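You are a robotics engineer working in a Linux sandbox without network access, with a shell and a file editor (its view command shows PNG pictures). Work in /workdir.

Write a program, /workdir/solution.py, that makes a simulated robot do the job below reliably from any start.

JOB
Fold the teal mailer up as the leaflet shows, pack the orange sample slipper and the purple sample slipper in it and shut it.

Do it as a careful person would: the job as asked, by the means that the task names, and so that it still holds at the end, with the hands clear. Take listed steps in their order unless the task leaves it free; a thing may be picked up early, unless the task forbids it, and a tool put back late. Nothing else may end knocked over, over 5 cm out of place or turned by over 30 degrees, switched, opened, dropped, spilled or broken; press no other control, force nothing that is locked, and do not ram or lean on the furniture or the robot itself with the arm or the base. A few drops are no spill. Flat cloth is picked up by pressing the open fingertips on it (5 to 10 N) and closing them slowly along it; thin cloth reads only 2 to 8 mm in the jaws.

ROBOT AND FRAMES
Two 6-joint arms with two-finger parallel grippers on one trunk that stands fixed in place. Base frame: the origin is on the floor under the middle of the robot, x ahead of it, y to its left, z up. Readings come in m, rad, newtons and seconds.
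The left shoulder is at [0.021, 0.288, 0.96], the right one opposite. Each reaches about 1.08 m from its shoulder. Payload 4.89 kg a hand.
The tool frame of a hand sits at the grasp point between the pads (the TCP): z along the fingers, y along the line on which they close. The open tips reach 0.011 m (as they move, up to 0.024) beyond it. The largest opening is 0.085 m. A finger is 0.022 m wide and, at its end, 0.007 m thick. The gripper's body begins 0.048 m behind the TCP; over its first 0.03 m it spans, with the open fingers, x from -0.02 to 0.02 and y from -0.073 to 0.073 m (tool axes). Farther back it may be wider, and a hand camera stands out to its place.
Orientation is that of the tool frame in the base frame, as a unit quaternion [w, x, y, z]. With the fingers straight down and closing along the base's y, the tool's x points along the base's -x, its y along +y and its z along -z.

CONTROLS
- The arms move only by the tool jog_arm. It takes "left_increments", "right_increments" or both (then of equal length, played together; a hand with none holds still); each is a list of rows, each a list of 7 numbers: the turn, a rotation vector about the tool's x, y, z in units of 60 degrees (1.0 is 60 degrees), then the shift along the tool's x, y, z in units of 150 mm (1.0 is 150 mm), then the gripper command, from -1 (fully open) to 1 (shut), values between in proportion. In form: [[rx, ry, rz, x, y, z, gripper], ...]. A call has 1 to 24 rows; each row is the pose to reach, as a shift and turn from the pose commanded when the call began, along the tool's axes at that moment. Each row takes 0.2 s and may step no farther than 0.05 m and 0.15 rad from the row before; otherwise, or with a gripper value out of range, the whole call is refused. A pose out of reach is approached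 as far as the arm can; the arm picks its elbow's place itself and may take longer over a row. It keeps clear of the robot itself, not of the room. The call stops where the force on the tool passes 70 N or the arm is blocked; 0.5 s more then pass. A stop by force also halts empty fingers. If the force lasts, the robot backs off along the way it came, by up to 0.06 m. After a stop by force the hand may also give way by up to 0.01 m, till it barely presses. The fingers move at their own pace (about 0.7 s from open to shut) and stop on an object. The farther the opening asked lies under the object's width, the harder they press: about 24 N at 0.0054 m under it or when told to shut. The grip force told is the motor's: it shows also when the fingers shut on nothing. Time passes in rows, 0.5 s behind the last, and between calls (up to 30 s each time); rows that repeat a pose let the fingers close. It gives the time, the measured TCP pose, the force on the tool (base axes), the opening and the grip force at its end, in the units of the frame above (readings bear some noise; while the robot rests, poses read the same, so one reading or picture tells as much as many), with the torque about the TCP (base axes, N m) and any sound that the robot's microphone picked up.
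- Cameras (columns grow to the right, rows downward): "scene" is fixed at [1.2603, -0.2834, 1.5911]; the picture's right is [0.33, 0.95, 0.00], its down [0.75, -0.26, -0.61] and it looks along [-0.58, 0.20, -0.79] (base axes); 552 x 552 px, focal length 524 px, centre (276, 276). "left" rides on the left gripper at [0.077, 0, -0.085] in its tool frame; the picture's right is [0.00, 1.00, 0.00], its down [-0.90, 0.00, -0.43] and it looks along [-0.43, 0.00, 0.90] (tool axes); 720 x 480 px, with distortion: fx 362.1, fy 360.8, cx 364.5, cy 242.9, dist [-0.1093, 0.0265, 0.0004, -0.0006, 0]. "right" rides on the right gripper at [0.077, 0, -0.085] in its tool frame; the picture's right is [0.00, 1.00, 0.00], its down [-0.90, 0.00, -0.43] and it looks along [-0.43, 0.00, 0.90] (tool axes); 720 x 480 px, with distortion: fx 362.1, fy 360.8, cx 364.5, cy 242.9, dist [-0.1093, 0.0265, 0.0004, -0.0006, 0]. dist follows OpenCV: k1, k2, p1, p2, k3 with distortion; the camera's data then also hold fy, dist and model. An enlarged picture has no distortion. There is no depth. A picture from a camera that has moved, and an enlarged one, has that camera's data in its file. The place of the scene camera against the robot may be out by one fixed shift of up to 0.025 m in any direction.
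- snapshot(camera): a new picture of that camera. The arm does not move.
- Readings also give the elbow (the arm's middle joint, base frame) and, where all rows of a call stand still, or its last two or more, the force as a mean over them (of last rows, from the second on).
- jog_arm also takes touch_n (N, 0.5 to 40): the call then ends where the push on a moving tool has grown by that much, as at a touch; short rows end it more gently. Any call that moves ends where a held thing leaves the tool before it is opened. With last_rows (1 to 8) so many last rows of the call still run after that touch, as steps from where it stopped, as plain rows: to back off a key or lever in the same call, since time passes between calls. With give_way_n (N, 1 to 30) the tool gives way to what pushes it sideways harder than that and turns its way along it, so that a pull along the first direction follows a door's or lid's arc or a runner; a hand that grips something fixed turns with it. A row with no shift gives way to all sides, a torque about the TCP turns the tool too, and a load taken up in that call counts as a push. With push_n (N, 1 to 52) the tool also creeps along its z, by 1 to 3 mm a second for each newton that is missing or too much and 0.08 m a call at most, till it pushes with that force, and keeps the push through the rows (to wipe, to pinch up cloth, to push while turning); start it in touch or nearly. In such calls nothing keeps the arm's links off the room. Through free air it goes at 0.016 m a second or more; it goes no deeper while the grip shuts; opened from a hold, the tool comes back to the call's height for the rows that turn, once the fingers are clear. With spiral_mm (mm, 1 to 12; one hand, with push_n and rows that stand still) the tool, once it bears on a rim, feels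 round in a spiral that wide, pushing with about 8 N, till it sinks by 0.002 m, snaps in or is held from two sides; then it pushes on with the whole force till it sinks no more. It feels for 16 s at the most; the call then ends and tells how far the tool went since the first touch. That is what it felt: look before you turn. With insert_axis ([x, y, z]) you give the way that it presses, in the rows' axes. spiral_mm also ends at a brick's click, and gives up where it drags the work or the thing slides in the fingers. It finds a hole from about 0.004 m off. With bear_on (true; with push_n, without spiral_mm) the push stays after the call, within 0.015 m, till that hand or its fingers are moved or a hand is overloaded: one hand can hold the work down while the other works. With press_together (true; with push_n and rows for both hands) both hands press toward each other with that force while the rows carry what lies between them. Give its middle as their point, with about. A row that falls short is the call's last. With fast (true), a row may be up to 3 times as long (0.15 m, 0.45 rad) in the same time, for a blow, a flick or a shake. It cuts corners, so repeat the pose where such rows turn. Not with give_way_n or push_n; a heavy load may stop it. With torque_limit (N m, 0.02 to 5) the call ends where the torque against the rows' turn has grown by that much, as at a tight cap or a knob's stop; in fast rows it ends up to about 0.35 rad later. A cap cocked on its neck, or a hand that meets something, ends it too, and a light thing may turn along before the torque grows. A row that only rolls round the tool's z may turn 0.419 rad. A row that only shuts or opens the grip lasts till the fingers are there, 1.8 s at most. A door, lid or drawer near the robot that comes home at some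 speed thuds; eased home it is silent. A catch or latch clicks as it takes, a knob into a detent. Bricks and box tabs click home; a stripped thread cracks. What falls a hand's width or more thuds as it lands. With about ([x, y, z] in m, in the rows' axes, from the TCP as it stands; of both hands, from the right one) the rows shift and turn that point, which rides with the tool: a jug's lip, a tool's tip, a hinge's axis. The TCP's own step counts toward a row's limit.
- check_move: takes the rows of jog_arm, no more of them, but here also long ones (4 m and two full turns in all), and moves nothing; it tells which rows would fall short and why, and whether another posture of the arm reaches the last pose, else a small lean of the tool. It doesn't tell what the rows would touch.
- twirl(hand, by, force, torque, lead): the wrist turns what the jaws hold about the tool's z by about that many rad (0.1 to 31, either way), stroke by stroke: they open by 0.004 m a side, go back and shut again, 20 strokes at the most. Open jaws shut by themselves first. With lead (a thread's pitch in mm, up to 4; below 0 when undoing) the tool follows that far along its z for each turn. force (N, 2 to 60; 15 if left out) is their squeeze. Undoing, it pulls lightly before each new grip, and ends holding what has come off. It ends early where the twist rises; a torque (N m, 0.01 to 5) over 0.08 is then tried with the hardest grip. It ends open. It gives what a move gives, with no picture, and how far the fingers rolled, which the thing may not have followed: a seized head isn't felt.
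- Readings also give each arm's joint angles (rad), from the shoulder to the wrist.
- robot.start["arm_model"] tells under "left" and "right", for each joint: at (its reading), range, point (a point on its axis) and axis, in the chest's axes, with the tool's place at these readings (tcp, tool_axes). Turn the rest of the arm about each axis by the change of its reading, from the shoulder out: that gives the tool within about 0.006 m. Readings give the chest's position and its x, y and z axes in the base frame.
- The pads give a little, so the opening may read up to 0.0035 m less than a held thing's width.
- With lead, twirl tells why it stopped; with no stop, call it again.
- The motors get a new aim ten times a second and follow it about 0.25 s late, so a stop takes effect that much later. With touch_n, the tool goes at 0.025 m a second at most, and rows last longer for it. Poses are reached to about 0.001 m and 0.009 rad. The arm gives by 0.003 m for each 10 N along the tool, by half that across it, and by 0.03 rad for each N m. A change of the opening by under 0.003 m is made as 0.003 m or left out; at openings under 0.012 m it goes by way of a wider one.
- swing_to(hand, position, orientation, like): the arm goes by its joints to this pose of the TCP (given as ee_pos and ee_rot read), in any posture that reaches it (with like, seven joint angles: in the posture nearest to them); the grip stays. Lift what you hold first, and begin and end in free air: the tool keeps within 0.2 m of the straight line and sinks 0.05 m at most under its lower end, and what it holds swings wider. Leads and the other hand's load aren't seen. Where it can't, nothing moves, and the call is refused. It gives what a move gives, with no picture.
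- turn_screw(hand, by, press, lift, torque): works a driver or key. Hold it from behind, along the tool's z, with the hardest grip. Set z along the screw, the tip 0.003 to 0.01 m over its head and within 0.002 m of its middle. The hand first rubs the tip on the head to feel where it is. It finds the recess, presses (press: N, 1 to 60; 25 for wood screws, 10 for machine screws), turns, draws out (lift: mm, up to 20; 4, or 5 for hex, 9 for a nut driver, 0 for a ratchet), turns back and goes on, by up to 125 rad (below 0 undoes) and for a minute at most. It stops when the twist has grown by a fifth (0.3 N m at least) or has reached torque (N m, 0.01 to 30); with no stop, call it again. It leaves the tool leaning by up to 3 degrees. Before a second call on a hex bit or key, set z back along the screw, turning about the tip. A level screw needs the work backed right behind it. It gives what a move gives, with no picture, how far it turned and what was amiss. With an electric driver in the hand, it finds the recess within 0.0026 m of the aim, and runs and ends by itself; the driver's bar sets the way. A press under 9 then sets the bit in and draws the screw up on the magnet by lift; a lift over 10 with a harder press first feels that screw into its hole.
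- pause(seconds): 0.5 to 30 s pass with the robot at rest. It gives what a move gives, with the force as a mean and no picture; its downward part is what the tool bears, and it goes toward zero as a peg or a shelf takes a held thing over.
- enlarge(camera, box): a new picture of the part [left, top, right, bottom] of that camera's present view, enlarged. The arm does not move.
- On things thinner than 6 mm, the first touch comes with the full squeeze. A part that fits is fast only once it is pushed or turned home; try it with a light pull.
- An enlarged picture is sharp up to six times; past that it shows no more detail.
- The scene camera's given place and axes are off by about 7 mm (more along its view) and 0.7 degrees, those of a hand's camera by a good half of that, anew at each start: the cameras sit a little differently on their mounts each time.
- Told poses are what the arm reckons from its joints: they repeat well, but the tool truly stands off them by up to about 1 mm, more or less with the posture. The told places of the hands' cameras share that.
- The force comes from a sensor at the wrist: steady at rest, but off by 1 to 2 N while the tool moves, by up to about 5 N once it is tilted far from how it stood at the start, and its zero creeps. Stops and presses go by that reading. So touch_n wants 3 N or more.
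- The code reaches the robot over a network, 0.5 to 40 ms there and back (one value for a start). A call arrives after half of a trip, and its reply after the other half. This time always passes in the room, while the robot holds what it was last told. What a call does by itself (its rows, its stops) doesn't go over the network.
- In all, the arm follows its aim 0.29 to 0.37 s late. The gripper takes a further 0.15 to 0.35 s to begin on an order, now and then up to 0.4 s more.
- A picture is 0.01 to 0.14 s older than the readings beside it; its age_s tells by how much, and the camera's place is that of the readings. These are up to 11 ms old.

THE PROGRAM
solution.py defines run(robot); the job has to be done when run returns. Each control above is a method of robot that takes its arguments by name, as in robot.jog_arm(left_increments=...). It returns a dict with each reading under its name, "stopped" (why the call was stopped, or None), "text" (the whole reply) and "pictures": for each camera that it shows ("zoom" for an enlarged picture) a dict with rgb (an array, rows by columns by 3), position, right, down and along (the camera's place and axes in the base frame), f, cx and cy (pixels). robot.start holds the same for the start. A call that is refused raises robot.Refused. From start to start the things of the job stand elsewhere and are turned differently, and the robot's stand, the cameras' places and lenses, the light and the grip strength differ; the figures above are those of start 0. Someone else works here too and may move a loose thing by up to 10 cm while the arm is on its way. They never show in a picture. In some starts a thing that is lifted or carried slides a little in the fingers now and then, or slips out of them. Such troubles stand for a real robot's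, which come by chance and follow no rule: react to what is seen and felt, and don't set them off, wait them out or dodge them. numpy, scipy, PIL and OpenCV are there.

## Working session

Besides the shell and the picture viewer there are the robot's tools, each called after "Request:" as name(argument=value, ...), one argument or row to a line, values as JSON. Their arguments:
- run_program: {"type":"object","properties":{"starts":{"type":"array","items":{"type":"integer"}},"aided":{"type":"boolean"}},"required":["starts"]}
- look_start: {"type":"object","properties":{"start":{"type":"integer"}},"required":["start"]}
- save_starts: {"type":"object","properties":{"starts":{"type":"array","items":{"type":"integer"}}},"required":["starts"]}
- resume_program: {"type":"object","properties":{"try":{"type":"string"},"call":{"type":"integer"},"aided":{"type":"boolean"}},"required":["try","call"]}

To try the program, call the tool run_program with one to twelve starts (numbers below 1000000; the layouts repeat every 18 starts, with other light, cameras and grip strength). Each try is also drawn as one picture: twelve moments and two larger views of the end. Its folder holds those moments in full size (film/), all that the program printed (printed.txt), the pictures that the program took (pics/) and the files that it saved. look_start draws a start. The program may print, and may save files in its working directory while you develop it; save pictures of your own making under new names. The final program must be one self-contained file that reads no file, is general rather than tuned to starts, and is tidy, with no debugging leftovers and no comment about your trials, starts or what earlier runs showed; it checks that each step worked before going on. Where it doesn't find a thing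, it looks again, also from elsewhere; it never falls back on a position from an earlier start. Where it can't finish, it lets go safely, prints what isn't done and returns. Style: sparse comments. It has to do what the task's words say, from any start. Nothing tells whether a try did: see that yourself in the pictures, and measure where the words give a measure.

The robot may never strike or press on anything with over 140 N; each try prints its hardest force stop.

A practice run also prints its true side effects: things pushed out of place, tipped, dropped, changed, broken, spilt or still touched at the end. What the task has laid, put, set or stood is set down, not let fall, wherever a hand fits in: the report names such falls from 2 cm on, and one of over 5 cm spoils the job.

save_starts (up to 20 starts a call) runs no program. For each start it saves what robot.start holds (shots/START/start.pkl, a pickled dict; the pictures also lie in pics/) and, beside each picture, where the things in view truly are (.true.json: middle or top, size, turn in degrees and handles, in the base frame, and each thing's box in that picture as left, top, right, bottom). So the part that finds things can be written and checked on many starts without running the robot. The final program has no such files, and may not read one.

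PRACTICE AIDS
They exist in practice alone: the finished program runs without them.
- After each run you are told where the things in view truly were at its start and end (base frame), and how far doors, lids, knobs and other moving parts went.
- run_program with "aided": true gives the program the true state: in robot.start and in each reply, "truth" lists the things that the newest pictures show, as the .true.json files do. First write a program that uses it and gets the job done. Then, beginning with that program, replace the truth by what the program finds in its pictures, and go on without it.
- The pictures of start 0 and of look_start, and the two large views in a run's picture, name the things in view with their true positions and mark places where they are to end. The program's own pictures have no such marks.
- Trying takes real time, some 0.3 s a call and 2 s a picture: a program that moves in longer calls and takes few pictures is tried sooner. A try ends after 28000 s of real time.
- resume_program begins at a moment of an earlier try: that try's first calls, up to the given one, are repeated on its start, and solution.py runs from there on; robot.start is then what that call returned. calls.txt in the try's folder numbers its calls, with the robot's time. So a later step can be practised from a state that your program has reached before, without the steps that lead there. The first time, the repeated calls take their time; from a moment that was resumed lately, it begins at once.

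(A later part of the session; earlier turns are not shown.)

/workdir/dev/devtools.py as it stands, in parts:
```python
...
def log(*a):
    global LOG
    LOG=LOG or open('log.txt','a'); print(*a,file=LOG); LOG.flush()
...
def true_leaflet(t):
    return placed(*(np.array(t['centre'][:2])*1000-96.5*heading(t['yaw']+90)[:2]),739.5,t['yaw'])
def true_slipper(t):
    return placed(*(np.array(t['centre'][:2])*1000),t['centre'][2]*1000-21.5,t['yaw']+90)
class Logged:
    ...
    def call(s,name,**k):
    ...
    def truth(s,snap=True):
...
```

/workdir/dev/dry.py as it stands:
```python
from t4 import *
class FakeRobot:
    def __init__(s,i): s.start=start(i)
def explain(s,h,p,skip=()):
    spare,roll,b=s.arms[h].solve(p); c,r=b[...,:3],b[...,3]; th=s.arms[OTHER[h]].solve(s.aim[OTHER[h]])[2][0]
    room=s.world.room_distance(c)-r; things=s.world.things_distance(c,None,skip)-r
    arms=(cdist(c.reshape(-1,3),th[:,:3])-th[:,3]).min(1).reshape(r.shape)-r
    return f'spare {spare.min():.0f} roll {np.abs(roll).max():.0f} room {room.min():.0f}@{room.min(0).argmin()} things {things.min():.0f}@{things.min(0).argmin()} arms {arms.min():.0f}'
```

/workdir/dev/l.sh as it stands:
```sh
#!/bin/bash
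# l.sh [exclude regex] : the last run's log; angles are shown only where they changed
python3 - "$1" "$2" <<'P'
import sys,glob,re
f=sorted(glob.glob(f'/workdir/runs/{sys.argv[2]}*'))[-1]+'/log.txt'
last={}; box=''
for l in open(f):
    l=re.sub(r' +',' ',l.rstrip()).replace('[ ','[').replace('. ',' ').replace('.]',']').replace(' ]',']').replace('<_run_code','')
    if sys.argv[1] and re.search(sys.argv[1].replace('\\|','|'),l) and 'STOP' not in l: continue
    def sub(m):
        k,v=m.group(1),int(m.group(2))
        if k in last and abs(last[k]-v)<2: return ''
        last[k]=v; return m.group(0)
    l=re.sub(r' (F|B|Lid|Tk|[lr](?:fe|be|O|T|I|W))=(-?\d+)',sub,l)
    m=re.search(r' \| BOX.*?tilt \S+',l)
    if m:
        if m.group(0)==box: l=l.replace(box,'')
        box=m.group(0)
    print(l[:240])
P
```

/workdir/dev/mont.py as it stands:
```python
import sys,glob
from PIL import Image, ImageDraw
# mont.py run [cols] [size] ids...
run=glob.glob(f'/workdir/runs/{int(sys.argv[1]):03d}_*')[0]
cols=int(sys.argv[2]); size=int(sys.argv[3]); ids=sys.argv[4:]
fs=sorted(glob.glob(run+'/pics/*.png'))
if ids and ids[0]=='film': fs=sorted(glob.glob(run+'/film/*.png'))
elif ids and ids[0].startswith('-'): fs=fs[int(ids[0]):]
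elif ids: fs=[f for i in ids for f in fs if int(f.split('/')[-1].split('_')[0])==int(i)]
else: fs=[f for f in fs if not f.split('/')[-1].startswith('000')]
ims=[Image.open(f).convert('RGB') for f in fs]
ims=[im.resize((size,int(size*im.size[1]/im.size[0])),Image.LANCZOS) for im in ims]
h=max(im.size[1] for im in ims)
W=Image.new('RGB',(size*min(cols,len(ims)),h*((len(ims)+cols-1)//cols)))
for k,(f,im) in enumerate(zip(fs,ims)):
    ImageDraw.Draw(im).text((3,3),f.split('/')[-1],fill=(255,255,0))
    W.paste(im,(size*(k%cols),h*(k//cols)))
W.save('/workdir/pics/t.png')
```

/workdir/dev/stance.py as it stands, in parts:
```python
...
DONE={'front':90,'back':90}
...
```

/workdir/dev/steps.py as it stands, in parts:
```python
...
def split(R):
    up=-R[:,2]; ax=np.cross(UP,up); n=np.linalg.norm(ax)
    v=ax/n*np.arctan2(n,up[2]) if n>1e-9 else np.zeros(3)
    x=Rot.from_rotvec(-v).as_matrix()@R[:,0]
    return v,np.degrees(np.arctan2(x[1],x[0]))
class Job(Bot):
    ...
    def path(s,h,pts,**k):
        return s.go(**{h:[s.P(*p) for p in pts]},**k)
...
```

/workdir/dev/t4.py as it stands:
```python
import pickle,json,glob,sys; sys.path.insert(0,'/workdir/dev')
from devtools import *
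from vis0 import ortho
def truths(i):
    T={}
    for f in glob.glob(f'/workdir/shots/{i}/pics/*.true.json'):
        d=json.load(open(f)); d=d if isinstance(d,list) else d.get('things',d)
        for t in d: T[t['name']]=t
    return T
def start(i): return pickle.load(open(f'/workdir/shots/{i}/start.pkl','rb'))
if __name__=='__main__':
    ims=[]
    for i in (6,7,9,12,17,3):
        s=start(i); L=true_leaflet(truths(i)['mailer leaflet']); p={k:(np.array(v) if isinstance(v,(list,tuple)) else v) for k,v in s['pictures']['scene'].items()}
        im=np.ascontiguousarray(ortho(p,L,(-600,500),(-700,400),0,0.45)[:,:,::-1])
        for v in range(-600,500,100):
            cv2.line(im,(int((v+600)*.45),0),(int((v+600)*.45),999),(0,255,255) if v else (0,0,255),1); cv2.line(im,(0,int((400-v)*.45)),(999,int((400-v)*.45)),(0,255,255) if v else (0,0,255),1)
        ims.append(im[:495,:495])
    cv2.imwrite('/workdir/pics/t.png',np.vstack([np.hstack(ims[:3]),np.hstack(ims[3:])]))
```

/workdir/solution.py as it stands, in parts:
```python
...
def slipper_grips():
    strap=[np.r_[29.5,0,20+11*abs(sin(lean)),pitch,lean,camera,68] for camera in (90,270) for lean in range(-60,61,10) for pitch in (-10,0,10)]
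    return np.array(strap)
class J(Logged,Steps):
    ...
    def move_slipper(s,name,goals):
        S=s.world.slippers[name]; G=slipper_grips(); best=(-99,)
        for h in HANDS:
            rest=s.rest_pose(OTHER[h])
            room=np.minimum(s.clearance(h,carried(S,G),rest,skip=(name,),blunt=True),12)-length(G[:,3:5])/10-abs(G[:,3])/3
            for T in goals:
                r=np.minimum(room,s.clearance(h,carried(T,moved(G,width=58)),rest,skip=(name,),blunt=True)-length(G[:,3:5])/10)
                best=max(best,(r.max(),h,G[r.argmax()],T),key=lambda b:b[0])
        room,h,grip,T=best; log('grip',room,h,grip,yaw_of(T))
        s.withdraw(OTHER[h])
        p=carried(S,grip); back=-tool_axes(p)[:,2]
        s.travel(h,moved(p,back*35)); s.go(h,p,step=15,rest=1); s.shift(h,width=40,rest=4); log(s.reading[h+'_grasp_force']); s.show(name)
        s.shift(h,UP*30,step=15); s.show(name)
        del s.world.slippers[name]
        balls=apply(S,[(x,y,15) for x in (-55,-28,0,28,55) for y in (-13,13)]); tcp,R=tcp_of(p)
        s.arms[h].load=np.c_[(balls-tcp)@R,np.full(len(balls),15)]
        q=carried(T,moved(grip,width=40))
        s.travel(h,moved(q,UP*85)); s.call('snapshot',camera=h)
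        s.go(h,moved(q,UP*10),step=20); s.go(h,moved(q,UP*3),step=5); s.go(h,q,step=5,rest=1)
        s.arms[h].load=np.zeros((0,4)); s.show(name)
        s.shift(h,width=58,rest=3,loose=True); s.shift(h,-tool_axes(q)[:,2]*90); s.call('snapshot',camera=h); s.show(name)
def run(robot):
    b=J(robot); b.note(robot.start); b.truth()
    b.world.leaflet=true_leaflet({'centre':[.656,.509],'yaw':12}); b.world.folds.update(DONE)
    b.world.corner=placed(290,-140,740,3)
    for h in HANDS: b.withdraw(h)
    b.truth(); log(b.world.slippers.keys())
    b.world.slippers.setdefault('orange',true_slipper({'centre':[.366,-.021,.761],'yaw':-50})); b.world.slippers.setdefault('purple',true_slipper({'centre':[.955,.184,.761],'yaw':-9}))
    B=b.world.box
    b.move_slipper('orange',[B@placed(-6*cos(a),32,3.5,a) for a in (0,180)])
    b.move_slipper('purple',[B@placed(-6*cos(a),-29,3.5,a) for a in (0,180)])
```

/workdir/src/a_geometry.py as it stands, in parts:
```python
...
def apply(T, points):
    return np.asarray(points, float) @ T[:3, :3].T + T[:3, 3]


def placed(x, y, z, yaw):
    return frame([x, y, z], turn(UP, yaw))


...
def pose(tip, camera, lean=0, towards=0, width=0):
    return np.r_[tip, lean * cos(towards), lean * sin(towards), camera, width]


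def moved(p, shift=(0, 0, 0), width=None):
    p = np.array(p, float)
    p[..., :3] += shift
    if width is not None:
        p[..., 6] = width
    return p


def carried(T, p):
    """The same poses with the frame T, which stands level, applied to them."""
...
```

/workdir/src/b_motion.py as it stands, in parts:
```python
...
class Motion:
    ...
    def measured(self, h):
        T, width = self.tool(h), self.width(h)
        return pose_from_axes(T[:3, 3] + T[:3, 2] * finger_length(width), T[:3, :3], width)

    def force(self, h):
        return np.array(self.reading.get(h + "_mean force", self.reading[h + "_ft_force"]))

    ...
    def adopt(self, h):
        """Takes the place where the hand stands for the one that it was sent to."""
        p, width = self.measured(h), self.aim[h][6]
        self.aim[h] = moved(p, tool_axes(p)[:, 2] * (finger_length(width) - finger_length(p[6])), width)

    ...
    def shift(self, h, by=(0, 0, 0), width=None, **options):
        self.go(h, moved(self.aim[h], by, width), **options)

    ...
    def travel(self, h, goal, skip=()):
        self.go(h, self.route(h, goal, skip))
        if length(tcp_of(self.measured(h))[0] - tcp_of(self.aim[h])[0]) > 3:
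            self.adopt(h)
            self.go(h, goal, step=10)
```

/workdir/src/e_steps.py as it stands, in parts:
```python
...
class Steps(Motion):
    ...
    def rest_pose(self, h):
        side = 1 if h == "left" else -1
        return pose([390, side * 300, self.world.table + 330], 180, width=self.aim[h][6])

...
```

```bash
cd /workdir && dev/l.sh '' 043; ls runs/043_start4/pics; python3 dev/mont.py 43 3 520 -3
```

```text
#1 truth snapshot scene F=90 lO=90 lT=92 lI=87 rO=90 rT=89 rI=91 | BOX [543 12 741] -83.0 tilt 0
truth [543 11.9] -82.6
#2 travel<withdraw L[-305.8 -115.1 330.2] f[-0 -0.2 -0.2] w0
#3 travel<withdraw R[289.7 -192.1 329.8] f[0 0.2 -1.5] w0
#4 truth snapshot scene
truth [543 11.9] -82.6
dict_keys(['orange', 'purple'])
grip 6.633036524013161 left [29.5 0 23.8 0 20 90 68] 97.39999999999999
#5 travel<withdraw R[289.7 -192.1 329.8] f[0.2 0.2 -1.3] w0
#6 travel<move_slipper L[-17 -162.7 56.9] f[1 -0.5 -0.1] w68 B=91
#7 move_slipper L[-7.2 -156 23.6] f[0.8 -0 -0.3] w68
#8 move_slipper L[-7.2 -156.1 25.2] f[0.2 -1.1 1.6] w41
2.8
#9 truth<show snapshot scene
truth [543 12] -82.6
orange [8.1 -178.5 0] 118 1 [0.055, 0.139, 0.041] [0.74, 0.783]
#10 move_slipper L[-7.2 -156.2 54.1] f[1 -0.3 -0.1] w40 STOP stopped in row 2 (left hand): the held thing left the tool; the commanded pose is now the
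335_scene.json
335_scene.png
336_scene.json
336_scene.png
339_scene.json
339_scene.png
344_scene.json
344_scene.png
```

View /workdir/pics/t.png

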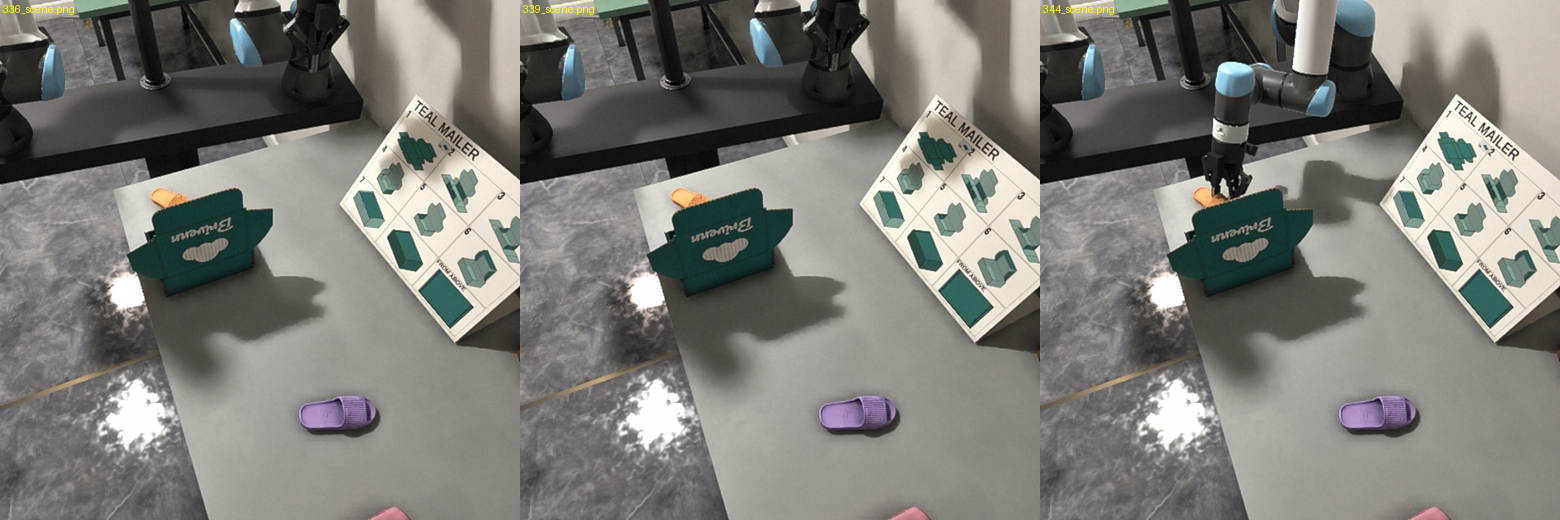

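```bash
cd /workdir && sed -i 's/s.shift(h,width=40,rest=4); log(s.reading\[h+._grasp_force.\]); s.show(name)/s.call("snapshot",camera=h); [(s.shift(h,width=w,rest=3), log(s.reading[h+"_grasp_force"])) for w in (44,38,32,20)]; s.call("snapshot",camera=h); s.show(name)/; s/moved(grip,width=40)/moved(grip,width=20)/' solution.py && grep -n "snapshot" solution.py
```

```text
24:        s.travel(h,moved(p,back*35)); s.go(h,p,step=15,rest=1); s.call("snapshot",camera=h); [(s.shift(h,width=w,rest=3), log(s.reading[h+"_grasp_force"])) for w in (44,38,32,20)]; s.call("snapshot",camera=h); s.show(name)
30:        s.travel(h,moved(q,UP*85)); s.call('snapshot',camera=h)
33:        s.shift(h,width=58,rest=3,loose=True); s.shift(h,-tool_axes(q)[:,2]*90); s.call('snapshot',camera=h); s.show(name)
```

Request:
resume_program(
  try="037_start4",
  call=275,
  aided=true,
)

```text
start 4: the program crashed; ended at 543 s after 10 calls; force stops 0; side effects: gift sample orange is still touched; picture: runs/044_start4/film.png
truly, at the start (base frame, m): teal mailer middle [0.698, 0.018, 0.741], turned -5.0 degrees; orange sample slipper middle [0.366, -0.021, 0.761], turned -50.0 degrees; teal mailer inside top [0.698, 0.022, 0.743], turned -5.0 degrees; purple sample slipper middle [0.955, 0.184, 0.761], turned -9.0 degrees; teal mailer left lid wing middle [0.6, 0.226, 0.741], turned to 0.0 degrees (shut 90.0, open 0.0); teal mailer lid middle [0.713, 0.215, 0.741], turned to -0.0 degrees (shut 90.0, open 0.0); teal mailer left back ear middle [0.578, 0.126, 0.741], turned to 0.0 degrees (shut 90.0, open 0.0); teal mailer tuck flap middle [0.721, 0.31, 0.741], turned to -0.0 degrees (shut 90.0, open 0.0); teal mailer back wall middle [0.706, 0.117, 0.741], turned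 to -0.0 degrees (shut 90.0, open 0.0); mailer leaflet middle [0.656, 0.509, 0.873], turned 12.0 degrees; teal mailer left front ear middle [0.562, -0.071, 0.741], turned to -0.0 degrees (shut 90.0, open 0.0); teal mailer right lid wing middle [0.827, 0.208, 0.741], turned to 0.0 degrees (shut 90.0, open 0.0); teal mailer left outer wall middle [0.565, 0.028, 0.741], turned to 0.0 degrees (shut 90.0, open 0.0); teal mailer left wall top middle [0.529, 0.031, 0.741], turned to 0.0 degrees (shut 90.0, open 0.0); teal mailer front wall middle [0.69, -0.082, 0.741], turned to 0.0 degrees (shut 90.0, open 0.0); teal mailer left inner wall middle [0.494, 0.034, 0.741], turned to 0.0 degrees (shut 90.0, open 0.0)
truly, at the end (base frame, m): teal mailer middle [0.543, 0.012, 0.741], turned -83.0 degrees; orange sample slipper middle [0.369, -0.018, 0.759], turned -54.0 degrees; teal mailer inside top [0.547, 0.013, 0.743], turned -83.0 degrees; purple sample slipper middle [0.955, 0.184, 0.761], turned -9.0 degrees; teal mailer front wall middle [0.476, 0.003, 0.774], turned to 90.3 degrees (shut 90.0, open 0.0); teal mailer left front ear middle [0.493, 0.104, 0.773], turned to 89.6 degrees (shut 90.0, open 0.0); teal mailer left inner wall middle [0.53, 0.105, 0.774], turned to 87.3 degrees (shut 90.0, open 0.0); teal mailer left wall top middle [0.53, 0.109, 0.806], turned to 92.0 degrees (shut 90.0, open 0.0); teal mailer left outer wall middle [0.53, 0.112, 0.774], turned to 89.6 degrees (shut 90.0, open 0.0); teal mailer right wall top middle [0.555, -0.085, 0.807], turned to 88.6 degrees (shut 90.0, open 0.0); teal mailer right outer wall middle [0.556, -0.088, 0.774], turned to 89.6 degrees (shut 90.0, open 0.0); teal mailer back wall middle [0.609, 0.021, 0.774],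 turned to 90.7 degrees (shut 90.0, open 0.0); teal mailer lid middle [0.608, 0.021, 0.872], turned to 0.4 degrees (shut 90.0, open 0.0); teal mailer left lid wing middle [0.592, 0.134, 0.874], turned to 0.4 degrees (shut 90.0, open 0.0); teal mailer right lid wing middle [0.622, -0.092, 0.874], turned to -0.2 degrees (shut 90.0, open 0.0); teal mailer tuck flap middle [0.605, 0.02, 0.967], turned to 1.3 degrees (shut 90.0, open 0.0)
truly, parts that move: teal mailer left lid wing turns from 90 (shut) to 0 (open) degrees: 0 at the start, 0 to 0.4 on the way, 0.4 at the end; teal mailer lid turns from 90 (shut) to 0 (open) degrees: -0 at the start, -0 to 0.4 on the way, 0.4 at the end; teal mailer left back ear turns from 90 (shut) to 0 (open) degrees: 0 at the start, 0 to 0 on the way, 0 at the end; teal mailer tuck flap turns from 90 (shut) to 0 (open) degrees: -0 at the start, -0 to 1.3 on the way, 1.3 at the end; teal mailer back wall turns from 90 (shut) to 0 (open) degrees: -0 at the start, -0 to 90.7 on the way, 90.7 at the end; teal mailer left front ear turns from 90 (shut) to 0 (open) degrees: -0 at the start, -0 to 89.6 on the way, 89.6 at the end; teal mailer right lid wing turns from 90 (shut) to 0 (open) degrees: 0 at the start, -0.2 to 0 on the way, -0.2 at the end; teal mailer left outer wall turns from 90 (shut) to 0 (open) degrees: 0 at the start, 0 to 89.6 on the way, 89.6 at the end
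Traceback (most recent call last):
  File "solution.py", line 42, in run
    b.move_slipper('orange',[B@placed(-6*cos(a),32,3.5,a) for a in (0,180)])
    ~~~~~~~~~~~~~~^^^^^^^^^^^^^^^^^^^^^^^^^^^^^^^^^^^^^^^^^^^^^^^^^^^^^^^^^^
  File "solution.py", line 24, in move_slipper
    s.travel(h,moved(p,back*35)); s.go(h,p,step=15,rest=1); s.call("snapshot",camera=h); [(s.shift(h,width=w,rest=3), log(s.reading[h+"_grasp_force"])) for w in (44,38,32,20)]; s.call("snapshot",camera=h); s.show(name)
                                                                                           ~~~~~~~^^^^^^^^^^^^^^^^^^
  File "/workdir/src/b_motion.py", line 116, in shift
    self.go(h, moved(self.aim[h], by, width), **options)
    ~~~~~~~^^^^^^^^^^^^^^^^^^^^^^^^^^^^^^^^^^^^^^^^^^^^^
  File "/workdir/src/b_motion.py", line 113, in go
    self.play({h: np.vstack(path)}, **options)
    ~~~~~~~~~^^^^^^^^^^^^^^^^^^^^^^^^^^^^^^^^^
  File "/workdir/src/b_motion.py", line 105, in play
    raise Trouble(f"a move was stopped ({reply['stopped'] or 'out of reach'})")
a_geometry.Trouble: a move was stopped (stopped in row 3 (left hand): the held thing left the tool; the commanded pose is now the measured one)
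```

```bash
cd /workdir && dev/l.sh 'truth' 044; python3 - <<'E'
import glob,cv2,numpy as np
fs=[f for f in sorted(glob.glob('/workdir/runs/044*/pics/*.png')) if 'scene' not in f][-8:]
ims=[cv2.resize(cv2.imread(f),(480,320),interpolation=cv2.INTER_AREA) for f in fs]
ims+= [ims[0]*0]*(-len(ims)%4)
cv2.imwrite('/workdir/pics/t.png',np.vstack([np.hstack(ims[k:k+4]) for k in range(0,len(ims),4)]))
E
```

```text
#2 travel<withdraw L[-305.8 -115.1 330.2] f[-0.3 0.1 0] w0 F=90 lO=90 lT=92 lI=87 rO=90 rT=89 rI=91
#3 travel<withdraw R[289.7 -192.1 329.8] f[0.1 0.2 -1.4] w0
dict_keys(['orange', 'purple'])
grip 6.633036524013161 left [29.5 0 23.8 0 20 90 68] 97.39999999999999
#5 travel<withdraw R[289.7 -192.1 329.8] f[0.2 0.1 -1.5] w0
#6 travel<move_slipper L[-17.7 -162.7 57.1] f[0.7 -0.4 0.6] w68 B=91
#7 move_slipper L[-7.7 -156 23.6] f[0.7 0.3 0.2] w68
#8 move_slipper snapshot left lfe=90
#9 move_slipper L[-7.2 -155.7 24.1] f[0.3 -0.5 0.5] w44
0.6
#10 move_slipper L[-6.4 -156.1 27] f[0.4 -1.5 6] w37 STOP stopped in row 3 (left hand): the held thing left the tool; the commanded pose is now the
```

View /workdir/pics/t.png

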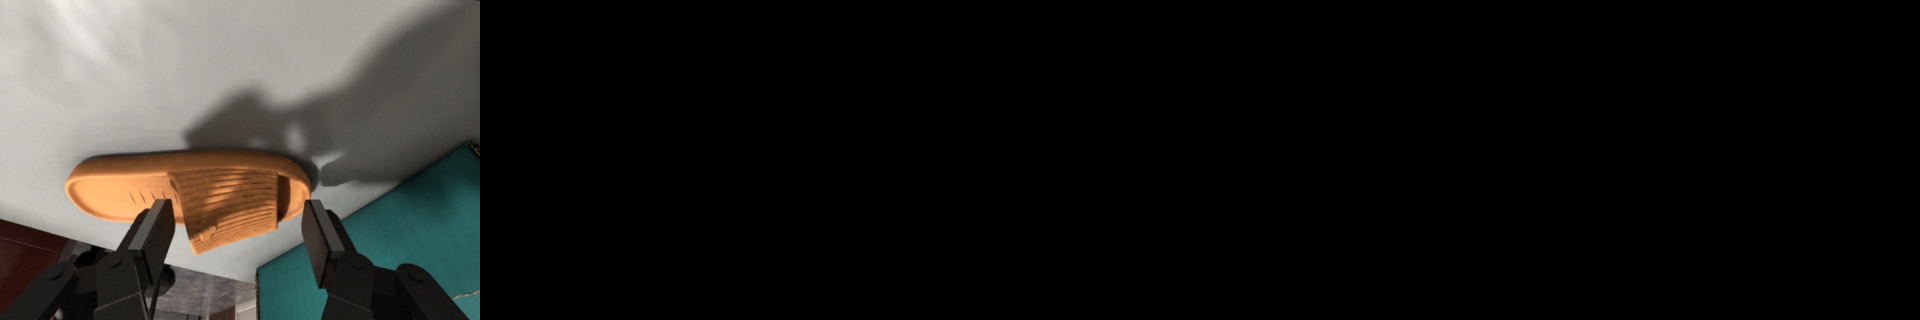

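```bash
cd /workdir && cp solution.py dev/s_pack.py && python3 - <<'E'
s=open('/workdir/solution.py').read()
i=s.index("    B=b.world.box")
s=s[:i]+'''    S=b.world.slippers['orange']; h='left'; Si=np.linalg.inv(S)
    for x,y in [(x,0) for x in (-64,-50,-25,-8,0,10,25,40,50,58,66)]+[(25,22),(25,30),(58,20),(-25,30)]:
        p=carried(S,pose([x,y,48],270)); b.go(h,p) if x>-60 else b.travel(h,p)
        b.call('jog_arm',left_increments=[[0,0,0,0,0,k*2/150,1] for k in range(1,24)],touch_n=3); b.adopt(h)
        log('PROBE',x,y,apply(Si,b.measured(h)[:3]),b.force(h)); b.go(h,p)
    b.truth(); log('PROBE',b.world.slippers['orange'][:3,3]-S[:3,3])
'''
open('/workdir/solution.py','w').write(s)
E
```

```text
(no output)
```

Request:
resume_program(
  try="037_start4",
  call=275,
  aided=true,
)

```text
start 4: the program crashed; ended at 534 s after 4 calls; force stops 0; side effects: none; picture: runs/045_start4/film.png
truly, at the start (base frame, m): teal mailer middle [0.698, 0.018, 0.741], turned -5.0 degrees; orange sample slipper middle [0.366, -0.021, 0.761], turned -50.0 degrees; teal mailer inside top [0.698, 0.022, 0.743], turned -5.0 degrees; purple sample slipper middle [0.955, 0.184, 0.761], turned -9.0 degrees; teal mailer left lid wing middle [0.6, 0.226, 0.741], turned to 0.0 degrees (shut 90.0, open 0.0); teal mailer lid middle [0.713, 0.215, 0.741], turned to -0.0 degrees (shut 90.0, open 0.0); teal mailer left back ear middle [0.578, 0.126, 0.741], turned to 0.0 degrees (shut 90.0, open 0.0); teal mailer tuck flap middle [0.721, 0.31, 0.741], turned to -0.0 degrees (shut 90.0, open 0.0); teal mailer back wall middle [0.706, 0.117, 0.741], turned to -0.0 degrees (shut 90.0, open 0.0); mailer leaflet middle [0.656, 0.509, 0.873], turned 12.0 degrees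; teal mailer left front ear middle [0.562, -0.071, 0.741], turned to -0.0 degrees (shut 90.0, open 0.0); teal mailer right lid wing middle [0.827, 0.208, 0.741], turned to 0.0 degrees (shut 90.0, open 0.0); teal mailer left outer wall middle [0.565, 0.028, 0.741], turned to 0.0 degrees (shut 90.0, open 0.0); teal mailer left wall top middle [0.529, 0.031, 0.741], turned to 0.0 degrees (shut 90.0, open 0.0); teal mailer front wall middle [0.69, -0.082, 0.741], turned to 0.0 degrees (shut 90.0, open 0.0); teal mailer left inner wall middle [0.494, 0.034, 0.741], turned to 0.0 degrees (shut 90.0, open 0.0)
truly, at the end (base frame, m): teal mailer middle [0.543, 0.012, 0.741], turned -83.0 degrees; orange sample slipper middle [0.366, -0.021, 0.761], turned -50.0 degrees; teal mailer inside top [0.547, 0.013, 0.743], turned -83.0 degrees; purple sample slipper middle [0.955, 0.184, 0.761], turned -9.0 degrees; teal mailer left lid wing middle [0.592, 0.134, 0.874], turned to 0.4 degrees (shut 90.0, open 0.0); teal mailer left wall top middle [0.53, 0.109, 0.806], turned to 92.0 degrees (shut 90.0, open 0.0); teal mailer tuck flap middle [0.605, 0.02, 0.967], turned to 1.3 degrees (shut 90.0, open 0.0); teal mailer right lid wing middle [0.622, -0.092, 0.874], turned to -0.2 degrees (shut 90.0, open 0.0); teal mailer right wall top middle [0.555, -0.085, 0.807], turned to 88.6 degrees (shut 90.0, open 0.0); teal mailer left outer wall middle [0.53, 0.112, 0.774], turned to 89.6 degrees (shut 90.0, open 0.0); teal mailer left inner wall middle [0.53, 0.105, 0.774], turned to 87.3 degrees (shut 90.0, open 0.0); teal mailer right outer wall middle [0.556, -0.088, 0.774], turned to 89.6 degrees (shut 90.0, open 0.0); teal mailer lid middle [0.608, 0.021, 0.872], turned to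 0.4 degrees (shut 90.0, open 0.0); teal mailer right inner wall middle [0.555, -0.081, 0.775], turned to 90.8 degrees (shut 90.0, open 0.0); mailer leaflet middle [0.656, 0.509, 0.873], turned 12.0 degrees; teal mailer front wall middle [0.476, 0.003, 0.774], turned to 90.3 degrees (shut 90.0, open 0.0)
truly, parts that move: teal mailer left lid wing turns from 90 (shut) to 0 (open) degrees: 0 at the start, 0 to 0.4 on the way, 0.4 at the end; teal mailer lid turns from 90 (shut) to 0 (open) degrees: -0 at the start, -0 to 0.4 on the way, 0.4 at the end; teal mailer left back ear turns from 90 (shut) to 0 (open) degrees: 0 at the start, 0 to 0 on the way, 0 at the end; teal mailer tuck flap turns from 90 (shut) to 0 (open) degrees: -0 at the start, -0 to 1.3 on the way, 1.3 at the end; teal mailer back wall turns from 90 (shut) to 0 (open) degrees: -0 at the start, -0 to -0 on the way, -0 at the end; teal mailer left front ear turns from 90 (shut) to 0 (open) degrees: -0 at the start, -0 to -0 on the way, -0 at the end; teal mailer right lid wing turns from 90 (shut) to 0 (open) degrees: 0 at the start, -0.2 to 0 on the way, -0.2 at the end; teal mailer left outer wall turns from 90 (shut) to 0 (open) degrees: 0 at the start, 0 to 89.6 on the way, 89.6 at the end
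Traceback (most recent call last):
  File "solution.py", line 43, in run
    p=carried(S,pose([x,y,48],270)); b.go(h,p) if x>-60 else b.travel(h,p)
                                                             ~~~~~~~~^^^^^
  File "/workdir/src/b_motion.py", line 181, in travel
    self.go(h, self.route(h, goal, skip))
               ~~~~~~~~~~^^^^^^^^^^^^^^^
  File "/workdir/src/b_motion.py", line 136, in route
    raise Trouble(f"the {h} hand has no room at its goal")
a_geometry.Trouble: the left hand has no room at its goal
```

```bash
cd /workdir && grep PROBE runs/045*/log.txt
```

```text
(no output)
```

```bash
cd /workdir && sed -i 's/pose(\[x,y,48\],270)/pose([x,y,48],90)/; s/else b.travel(h,p)$/else b.travel(h,p,("orange",))/' solution.py && cat > /tmp/q.py <<'E'
import sys; sys.path.insert(0,'/workdir/dev')
from dry import *
from e_steps import *
from stance import DONE
b=Steps(FakeRobot(4)); W=b.world; W.box=placed(543,12,739.5,-82.6); W.folds=DONE
W.leaflet=true_leaflet({'centre':[.656,.509],'yaw':12}); W.corner=placed(290,-140,740,3)
for h in HANDS: b.aim[h]=moved(b.rest_pose(h),width=0)
S=true_slipper({'centre':[.366,-.021,.761],'yaw':-50})
for h in HANDS:
  for c in (90,270):
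    for x in (-64,66): print(h,c,x,explain(b,h,carried(S,pose([x,0,48],c))),explain(b,h,carried(S,pose([x,0,10],c))))
E
python3 /tmp/q.py
```

```text
left 90 -64 spare 220 roll 2 room 88@43 things 48@4 arms 155 spare 213 roll 2 room 82@39 things 10@4 arms 171
left 90 66 spare 208 roll 16 room 88@43 things 38@0 arms 222 spare 201 roll 16 room 88@43 things 10@4 arms 235
left 270 -64 spare 220 roll 178 room 88@43 things 48@4 arms 155 spare 213 roll 178 room 83@48 things 10@4 arms 171
left 270 66 spare 208 roll 164 room 88@43 things 38@16 arms 222 spare 201 roll 164 room 88@43 things 10@4 arms 235
right 90 -64 spare 113 roll 87 room 88@43 things 48@4 arms 251 spare 105 roll 87 room 82@39 things 10@4 arms 259
right 90 66 spare 241 roll 87 room 88@43 things 38@0 arms 181 spare 235 roll 87 room 88@43 things 10@4 arms 196
right 270 -64 spare 113 roll 93 room 88@43 things 48@4 arms 268 spare 105 roll 93 room 88@43 things 10@4 arms 279
right 270 66 spare 241 roll 93 room 88@43 things 38@16 arms 181 spare 235 roll 93 room 88@43 things 10@4 arms 196
```

Request:
resume_program(
  try="037_start4",
  call=275,
  aided=true,
)

```text
start 4: the program ran to its end; ended at 618 s after 50 calls; force stops 0; side effects: none; picture: runs/046_start4/film.png
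truly, at the start (base frame, m): teal mailer middle [0.698, 0.018, 0.741], turned -5.0 degrees; orange sample slipper middle [0.366, -0.021, 0.761], turned -50.0 degrees; teal mailer inside top [0.698, 0.022, 0.743], turned -5.0 degrees; purple sample slipper middle [0.955, 0.184, 0.761], turned -9.0 degrees; teal mailer left lid wing middle [0.6, 0.226, 0.741], turned to 0.0 degrees (shut 90.0, open 0.0); teal mailer lid middle [0.713, 0.215, 0.741], turned to -0.0 degrees (shut 90.0, open 0.0); teal mailer left back ear middle [0.578, 0.126, 0.741], turned to 0.0 degrees (shut 90.0, open 0.0); teal mailer tuck flap middle [0.721, 0.31, 0.741], turned to -0.0 degrees (shut 90.0, open 0.0); teal mailer back wall middle [0.706, 0.117, 0.741], turned to -0.0 degrees (shut 90.0, open 0.0); mailer leaflet middle [0.656, 0.509, 0.873], turned 12.0 degrees; teal mailer left front ear middle [0.562, -0.071, 0.741], turned to -0.0 degrees (shut 90.0, open 0.0); teal mailer right lid wing middle [0.827, 0.208, 0.741], turned to 0.0 degrees (shut 90.0, open 0.0); teal mailer left outer wall middle [0.565, 0.028, 0.741], turned to 0.0 degrees (shut 90.0, open 0.0); teal mailer left wall top middle [0.529, 0.031, 0.741], turned to 0.0 degrees (shut 90.0, open 0.0); teal mailer front wall middle [0.69, -0.082, 0.741], turned to 0.0 degrees (shut 90.0, open 0.0); teal mailer left inner wall middle [0.494, 0.034, 0.741], turned to 0.0 degrees (shut 90.0, open 0.0)
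truly, at the end (base frame, m): teal mailer middle [0.543, 0.012, 0.741], turned -83.0 degrees; orange sample slipper middle [0.367, -0.022, 0.761], turned -50.0 degrees; teal mailer inside top [0.547, 0.013, 0.743], turned -83.0 degrees; purple sample slipper middle [0.955, 0.184, 0.761], turned -9.0 degrees; teal mailer front wall middle [0.476, 0.003, 0.774], turned to 90.3 degrees (shut 90.0, open 0.0); teal mailer left wall top middle [0.53, 0.109, 0.806], turned to 92.0 degrees (shut 90.0, open 0.0); teal mailer left inner wall middle [0.53, 0.105, 0.774], turned to 87.3 degrees (shut 90.0, open 0.0); teal mailer right wall top middle [0.555, -0.085, 0.807], turned to 88.6 degrees (shut 90.0, open 0.0); teal mailer right inner wall middle [0.555, -0.081, 0.775], turned to 90.8 degrees (shut 90.0, open 0.0); teal mailer left outer wall middle [0.53, 0.112, 0.774], turned to 89.6 degrees (shut 90.0, open 0.0); teal mailer right outer wall middle [0.556, -0.088, 0.774], turned to 89.6 degrees (shut 90.0, open 0.0); teal mailer back wall middle [0.609, 0.021, 0.774], turned to 90.7 degrees (shut 90.0, open 0.0); teal mailer lid middle [0.608, 0.021, 0.872], turned to 0.4 degrees (shut 90.0, open 0.0); teal mailer left lid wing middle [0.592, 0.134, 0.874], turned to 0.4 degrees (shut 90.0, open 0.0); teal mailer right lid wing middle [0.622, -0.092, 0.874], turned to -0.2 degrees (shut 90.0, open 0.0); teal mailer tuck flap middle [0.605, 0.02, 0.967], turned to 1.3 degrees (shut 90.0, open 0.0)
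truly, parts that move: teal mailer left lid wing turns from 90 (shut) to 0 (open) degrees: 0 at the start, 0 to 0.4 on the way, 0.4 at the end; teal mailer lid turns from 90 (shut) to 0 (open) degrees: -0 at the start, -0 to 0.4 on the way, 0.4 at the end; teal mailer left back ear turns from 90 (shut) to 0 (open) degrees: 0 at the start, 0 to 0 on the way, 0 at the end; teal mailer tuck flap turns from 90 (shut) to 0 (open) degrees: -0 at the start, -0 to 1.3 on the way, 1.3 at the end; teal mailer back wall turns from 90 (shut) to 0 (open) degrees: -0 at the start, -0 to 90.7 on the way, 90.7 at the end; teal mailer left front ear turns from 90 (shut) to 0 (open) degrees: -0 at the start, -0 to -0 on the way, -0 at the end; teal mailer right lid wing turns from 90 (shut) to 0 (open) degrees: 0 at the start, -0.2 to 0 on the way, -0.2 at the end; teal mailer left outer wall turns from 90 (shut) to 0 (open) degrees: 0 at the start, 0 to 89.6 on the way, 89.6 at the end
```

```bash
cd /workdir && grep PROBE runs/046*/log.txt
```

```text
PROBE -64 0 [-64.8   2.   15.2] [-0.5 -0.1 -0.2]
PROBE -50 0 [-49.4   0.2  12.1] [-0.7 -0.1  0.2]
PROBE -25 0 [-25.2  -0.7  12.1] [0.1 0.4 0.7]
PROBE -8 0 [-7.8 -0.1 11.2] [0.  0.6 0.6]
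PROBE 0 0 [-0.6 -0.6 33.1] [ 0.6 -0.3  3.1]
PROBE 10 0 [10.4  0.9 41.3] [-0.9  0.4  0.1]
PROBE 25 0 [25.2  0.2 36.4] [-0.4  0.4  0. ]
PROBE 40 0 [39.7 -0.3 30.9] [0.3 0.3 0.5]
PROBE 50 0 [50.5  0.6 26.7] [-0.8  0.   0.8]
PROBE 58 0 [57.8 -0.7 21.7] [ 0.5 -0.6  0.1]
PROBE 66 0 [65.5  0.1 13.7] [-0.6  0.2  1.1]
PROBE 25 22 [25.3 21.5 33.7] [-0.2  0.2 -0.1]
PROBE 25 30 [25.2 30.  27.6] [-0.9  0.5  0.1]
PROBE 58 20 [57.6 20.9 15.5] [-0.9  2.2  3.4]
PROBE -25 30 [-24.9  29.3  15.3] [-0.8  0.7  0.8]
PROBE [ 1. -1.  0.]
```

```bash
cd /workdir && cp dev/s_pack.py solution.py && python3 - <<'E'
s=open('/workdir/solution.py').read()
s=s.replace("np.r_[29.5,0,20+11*abs(sin(lean)),pitch,lean,camera,68] for camera in (90,270) for lean in range(-60,61,10) for pitch in (-10,0,10)","np.r_[29,0,15+9*abs(sin(lean))+22*sin(pitch),pitch,lean,camera,62] for camera in (90,270) for lean in range(-60,61,10) for pitch in (8,)")
s=s.replace('s.call("snapshot",camera=h); [(s.shift(h,width=w,rest=3), log(s.reading[h+"_grasp_force"])) for w in (44,38,32,20)]; s.call("snapshot",camera=h);','[(s.shift(h,width=w,rest=3,loose=True), log(s.reading[h+"_grasp_force"])) for w in (46,42,38,30)]; s.call("snapshot",camera=h);')
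s=s.replace("moved(grip,width=20)","moved(grip,width=30)").replace("-6*cos(a)","-12*cos(a)")
open('/workdir/solution.py','w').write(s)
E
grep -n "slipper_grips" -A2 solution.py | head -5
```

```text
6:def slipper_grips():
7-    strap=[np.r_[29,0,15+9*abs(sin(lean))+22*sin(pitch),pitch,lean,camera,62] for camera in (90,270) for lean in range(-60,61,10) for pitch in (8,)]
8-    return np.array(strap)
--
14:        S=s.world.slippers[name]; G=slipper_grips(); best=(-99,)
```

Request:
resume_program(
  try="037_start4",
  call=275,
  aided=true,
)

```text
start 4: the program ran to its end; ended at 592 s after 47 calls; force stops 0; side effects: none; picture: runs/047_start4/film.png
truly, at the start (base frame, m): teal mailer middle [0.698, 0.018, 0.741], turned -5.0 degrees; orange sample slipper middle [0.366, -0.021, 0.761], turned -50.0 degrees; teal mailer inside top [0.698, 0.022, 0.743], turned -5.0 degrees; purple sample slipper middle [0.955, 0.184, 0.761], turned -9.0 degrees; teal mailer left lid wing middle [0.6, 0.226, 0.741], turned to 0.0 degrees (shut 90.0, open 0.0); teal mailer lid middle [0.713, 0.215, 0.741], turned to -0.0 degrees (shut 90.0, open 0.0); teal mailer left back ear middle [0.578, 0.126, 0.741], turned to 0.0 degrees (shut 90.0, open 0.0); teal mailer tuck flap middle [0.721, 0.31, 0.741], turned to -0.0 degrees (shut 90.0, open 0.0); teal mailer back wall middle [0.706, 0.117, 0.741], turned to -0.0 degrees (shut 90.0, open 0.0); mailer leaflet middle [0.656, 0.509, 0.873], turned 12.0 degrees; teal mailer left front ear middle [0.562, -0.071, 0.741], turned to -0.0 degrees (shut 90.0, open 0.0); teal mailer right lid wing middle [0.827, 0.208, 0.741], turned to 0.0 degrees (shut 90.0, open 0.0); teal mailer left outer wall middle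 [0.565, 0.028, 0.741], turned to 0.0 degrees (shut 90.0, open 0.0); teal mailer left wall top middle [0.529, 0.031, 0.741], turned to 0.0 degrees (shut 90.0, open 0.0); teal mailer front wall middle [0.69, -0.082, 0.741], turned to 0.0 degrees (shut 90.0, open 0.0); teal mailer left inner wall middle [0.494, 0.034, 0.741], turned to 0.0 degrees (shut 90.0, open 0.0)
truly, at the end (base frame, m): teal mailer middle [0.543, 0.012, 0.741], turned -83.0 degrees; orange sample slipper middle [0.576, 0.006, 0.764], turned 2.0 degrees; teal mailer inside top [0.547, 0.013, 0.743], turned -83.0 degrees; purple sample slipper middle [0.514, 0.0, 0.764], turned 8.0 degrees; teal mailer front wall middle [0.476, 0.004, 0.774], turned to 90.3 degrees (shut 90.0, open 0.0); teal mailer left wall top middle [0.53, 0.109, 0.806], turned to 92.0 degrees (shut 90.0, open 0.0); teal mailer lid middle [0.608, 0.021, 0.872], turned to 0.4 degrees (shut 90.0, open 0.0); teal mailer left inner wall middle [0.531, 0.106, 0.774], turned to 87.3 degrees (shut 90.0, open 0.0); teal mailer left outer wall middle [0.53, 0.113, 0.774], turned to 89.6 degrees (shut 90.0, open 0.0); teal mailer left lid wing middle [0.593, 0.134, 0.874], turned to 0.4 degrees (shut 90.0, open 0.0); teal mailer tuck flap middle [0.605, 0.021, 0.967], turned to 1.3 degrees (shut 90.0, open 0.0); teal mailer right wall top middle [0.555, -0.084, 0.807], turned to 88.6 degrees (shut 90.0, open 0.0); teal mailer back wall middle [0.609, 0.021, 0.774], turned to 90.7 degrees (shut 90.0, open 0.0); teal mailer right inner wall middle [0.555, -0.081, 0.775], turned to 90.7 degrees (shut 90.0, open 0.0); teal mailer right outer wall middle [0.556, -0.088, 0.774], turned to 89.6 degrees (shut 90.0, open 0.0); teal mailer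 right lid wing middle [0.622, -0.092, 0.874], turned to -0.2 degrees (shut 90.0, open 0.0)
truly, parts that move: teal mailer left lid wing turns from 90 (shut) to 0 (open) degrees: 0 at the start, 0 to 0.4 on the way, 0.4 at the end; teal mailer lid turns from 90 (shut) to 0 (open) degrees: -0 at the start, -0 to 0.4 on the way, 0.4 at the end; teal mailer left back ear turns from 90 (shut) to 0 (open) degrees: 0 at the start, 0 to 0 on the way, 0 at the end; teal mailer tuck flap turns from 90 (shut) to 0 (open) degrees: -0 at the start, -0 to 1.3 on the way, 1.3 at the end; teal mailer back wall turns from 90 (shut) to 0 (open) degrees: -0 at the start, -0 to 90.7 on the way, 90.7 at the end; teal mailer left front ear turns from 90 (shut) to 0 (open) degrees: -0 at the start, -0 to 89.6 on the way, 89.6 at the end; teal mailer right lid wing turns from 90 (shut) to 0 (open) degrees: 0 at the start, -0.2 to 0 on the way, -0.2 at the end; teal mailer left outer wall turns from 90 (shut) to 0 (open) degrees: 0 at the start, 0 to 89.6 on the way, 89.6 at the end
```

```bash
cd /workdir && dev/l.sh 'truth'; cat > dev/hands.py <<'E'
import glob,cv2,numpy as np,sys
# hands.py [n] [cols] [width]: the last run's last n hand pictures
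n,c,w=[int(a) for a in (sys.argv[1:]+['8','4','480'][len(sys.argv)-1:])]
run=sorted(glob.glob('/workdir/runs/*'))[-1]
fs=[f for f in sorted(glob.glob(run+'/pics/*.png')) if 'scene' not in f][-n:]
ims=[cv2.resize(cv2.imread(f),(w,w*2//3),interpolation=cv2.INTER_AREA) for f in fs]
for f,im in zip(fs,ims): cv2.putText(im,f.split('/')[-1][:-4],(3,14),0,0.5,(0,255,255),1)
c=min(c,len(ims)); ims+=[ims[0]*0]*(-len(ims)%c)
cv2.imwrite('/workdir/pics/t.png',np.vstack([np.hstack(ims[k:k+c]) for k in range(0,len(ims),c)]))
E
python3 dev/hands.py 6 3 480
```

```text
#2 travel<withdraw L[-305.8 -115.1 330.2] f[0.1 -0 0.1] w0 F=90 lO=90 lT=92 lI=87 rO=90 rT=89 rI=91
#3 travel<withdraw R[289.7 -192.1 329.8] f[0 0.2 -1.5] w0
dict_keys(['orange', 'purple'])
grip 4.44853008715487 left [29 0 21.1 8 20 90 62] 97.39999999999999
#5 travel<withdraw R[289.7 -192.1 329.8] f[0.2 0.1 -1.5] w0
#6 travel<move_slipper L[-19.3 -159.6 54] f[0.6 0 0.3] w62 B=91
#7 move_slipper L[-7.5 -156.7 21.7] f[1.4 -0.2 2] w62
#8 move_slipper L[-7.2 -156.7 21.6] f[0.8 0.2 0.3] w47
0.4
#9 move_slipper L[-6.8 -156.9 21.8] f[1.1 -0.9 1.9] w43
1.8
#10 move_slipper L[-6.8 -156.9 21.7] f[0.3 0.5 0.8] w40
4.9
#11 move_slipper L[-6.7 -156.7 21.9] f[0.7 -0.1 -0.2] w35
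11.1
#12 move_slipper snapshot left
orange [7.9 -179.5 0] 118 1 [0.055, 0.139, 0.041] [0.739, 0.784]
#14 move_slipper L[-7 -157.2 51.7] f[1.4 0.4 -0.2] w35
orange [7.9 -179.5 30] 118 1 [0.055, 0.139, 0.041] [0.769, 0.814]
#16 travel<move_slipper L[-17.1 30.7 111.1] f[-0 -1 0.3] w35
#17 move_slipper snapshot left
#18 move_slipper L[-17.3 30.8 35.8] f[0.8 -0.4 0] w35
#19 move_slipper L[-17.2 30.7 28.8] f[0.2 -0.5 0.5] w35
#20 move_slipper L[-17.4 30.7 25.7] f[0.1 -0.8 0.2] w35
orange [10.1 31 4] 175 1 [0.055, 0.139, 0.041] [0.743, 0.788]
#22 move_slipper L[-17.1 31 25.6] f[0.8 -0.5 0.6] w58
#23 move_slipper L[-29.5 -0.3 108.8] f[0.6 -0.4 0.5] w58
#24 move_slipper snapshot left lfe=90
orange [10.2 32 3] 176 0 [0.055, 0.139, 0.041] [0.743, 0.784]
grip 5.3054432829946325 left [29 0 19.6 8 10 90 62] 97.39999999999999
#26 travel<withdraw R[289.7 -192.1 329.8] f[0.5 0.3 -0.8] w0
#27 travel<move_slipper L[-164.1 423.6 131.9] f[0.7 -0.9 -0.1] w61
#28 travel<move_slipper L[-149.5 434 55] f[0.7 -0.1 0.3] w61
#29 move_slipper L[-143.2 438.8 21.2] f[0.6 -0.8 0.9] w61
#30 move_slipper L[-143.1 438 21.7] f[0.4 -0.3 0.7] w46
0.1
#31 move_slipper L[-143 438 21.6] f[0.3 -0.1 0.8] w44
1.6
#32 move_slipper L[-142.9 438.2 22] f[0.8 -0.2 0.7] w40
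5.5
#33 move_slipper L[-143.5 438.5 21.7] f[0.5 -0.4 0.5] w36
12.3
#34 move_slipper snapshot left
purple [-117.5 430.7 1] 164 2 [0.055, 0.139, 0.041] [0.739, 0.784]
#36 move_slipper L[-143.3 438.1 51.7] f[0.9 -0.3 -0.4] w36
purple [-117.5 430.7 30] 164 2 [0.055, 0.139, 0.041] [0.768, 0.815]
#38 travel<move_slipper L[-17.5 -31 109.2] f[0.5 -0.4 -0.1] w36
#39 move_slipper snapshot left
#40 move_slipper L[-17.1 -30.3 34.4] f[0.1 -0.6 -0.5] w36
#41 move_slipper L[-17.4 -29.9 27.3] f[0.7 -0.7 0.1] w36
#42 move_slipper L[-17.2 -29.8 24.8] f[0.6 -0.1 2.2] w36
purple [9.2 -30.4 3] 180 2 [0.055, 0.139, 0.041] [0.741, 0.788]
#44 move_slipper L[-17.6 -30 24.3] f[0 -0.6 0.9] w58
#45 move_slipper L[-30.4 -46.3 112.2] f[0.5 -1.2 -0.1] w59
#46 move_slipper snapshot left
purple [8.4 -30.3 3] -179 0 [0.055, 0.139, 0.041] [0.743, 0.784]
```

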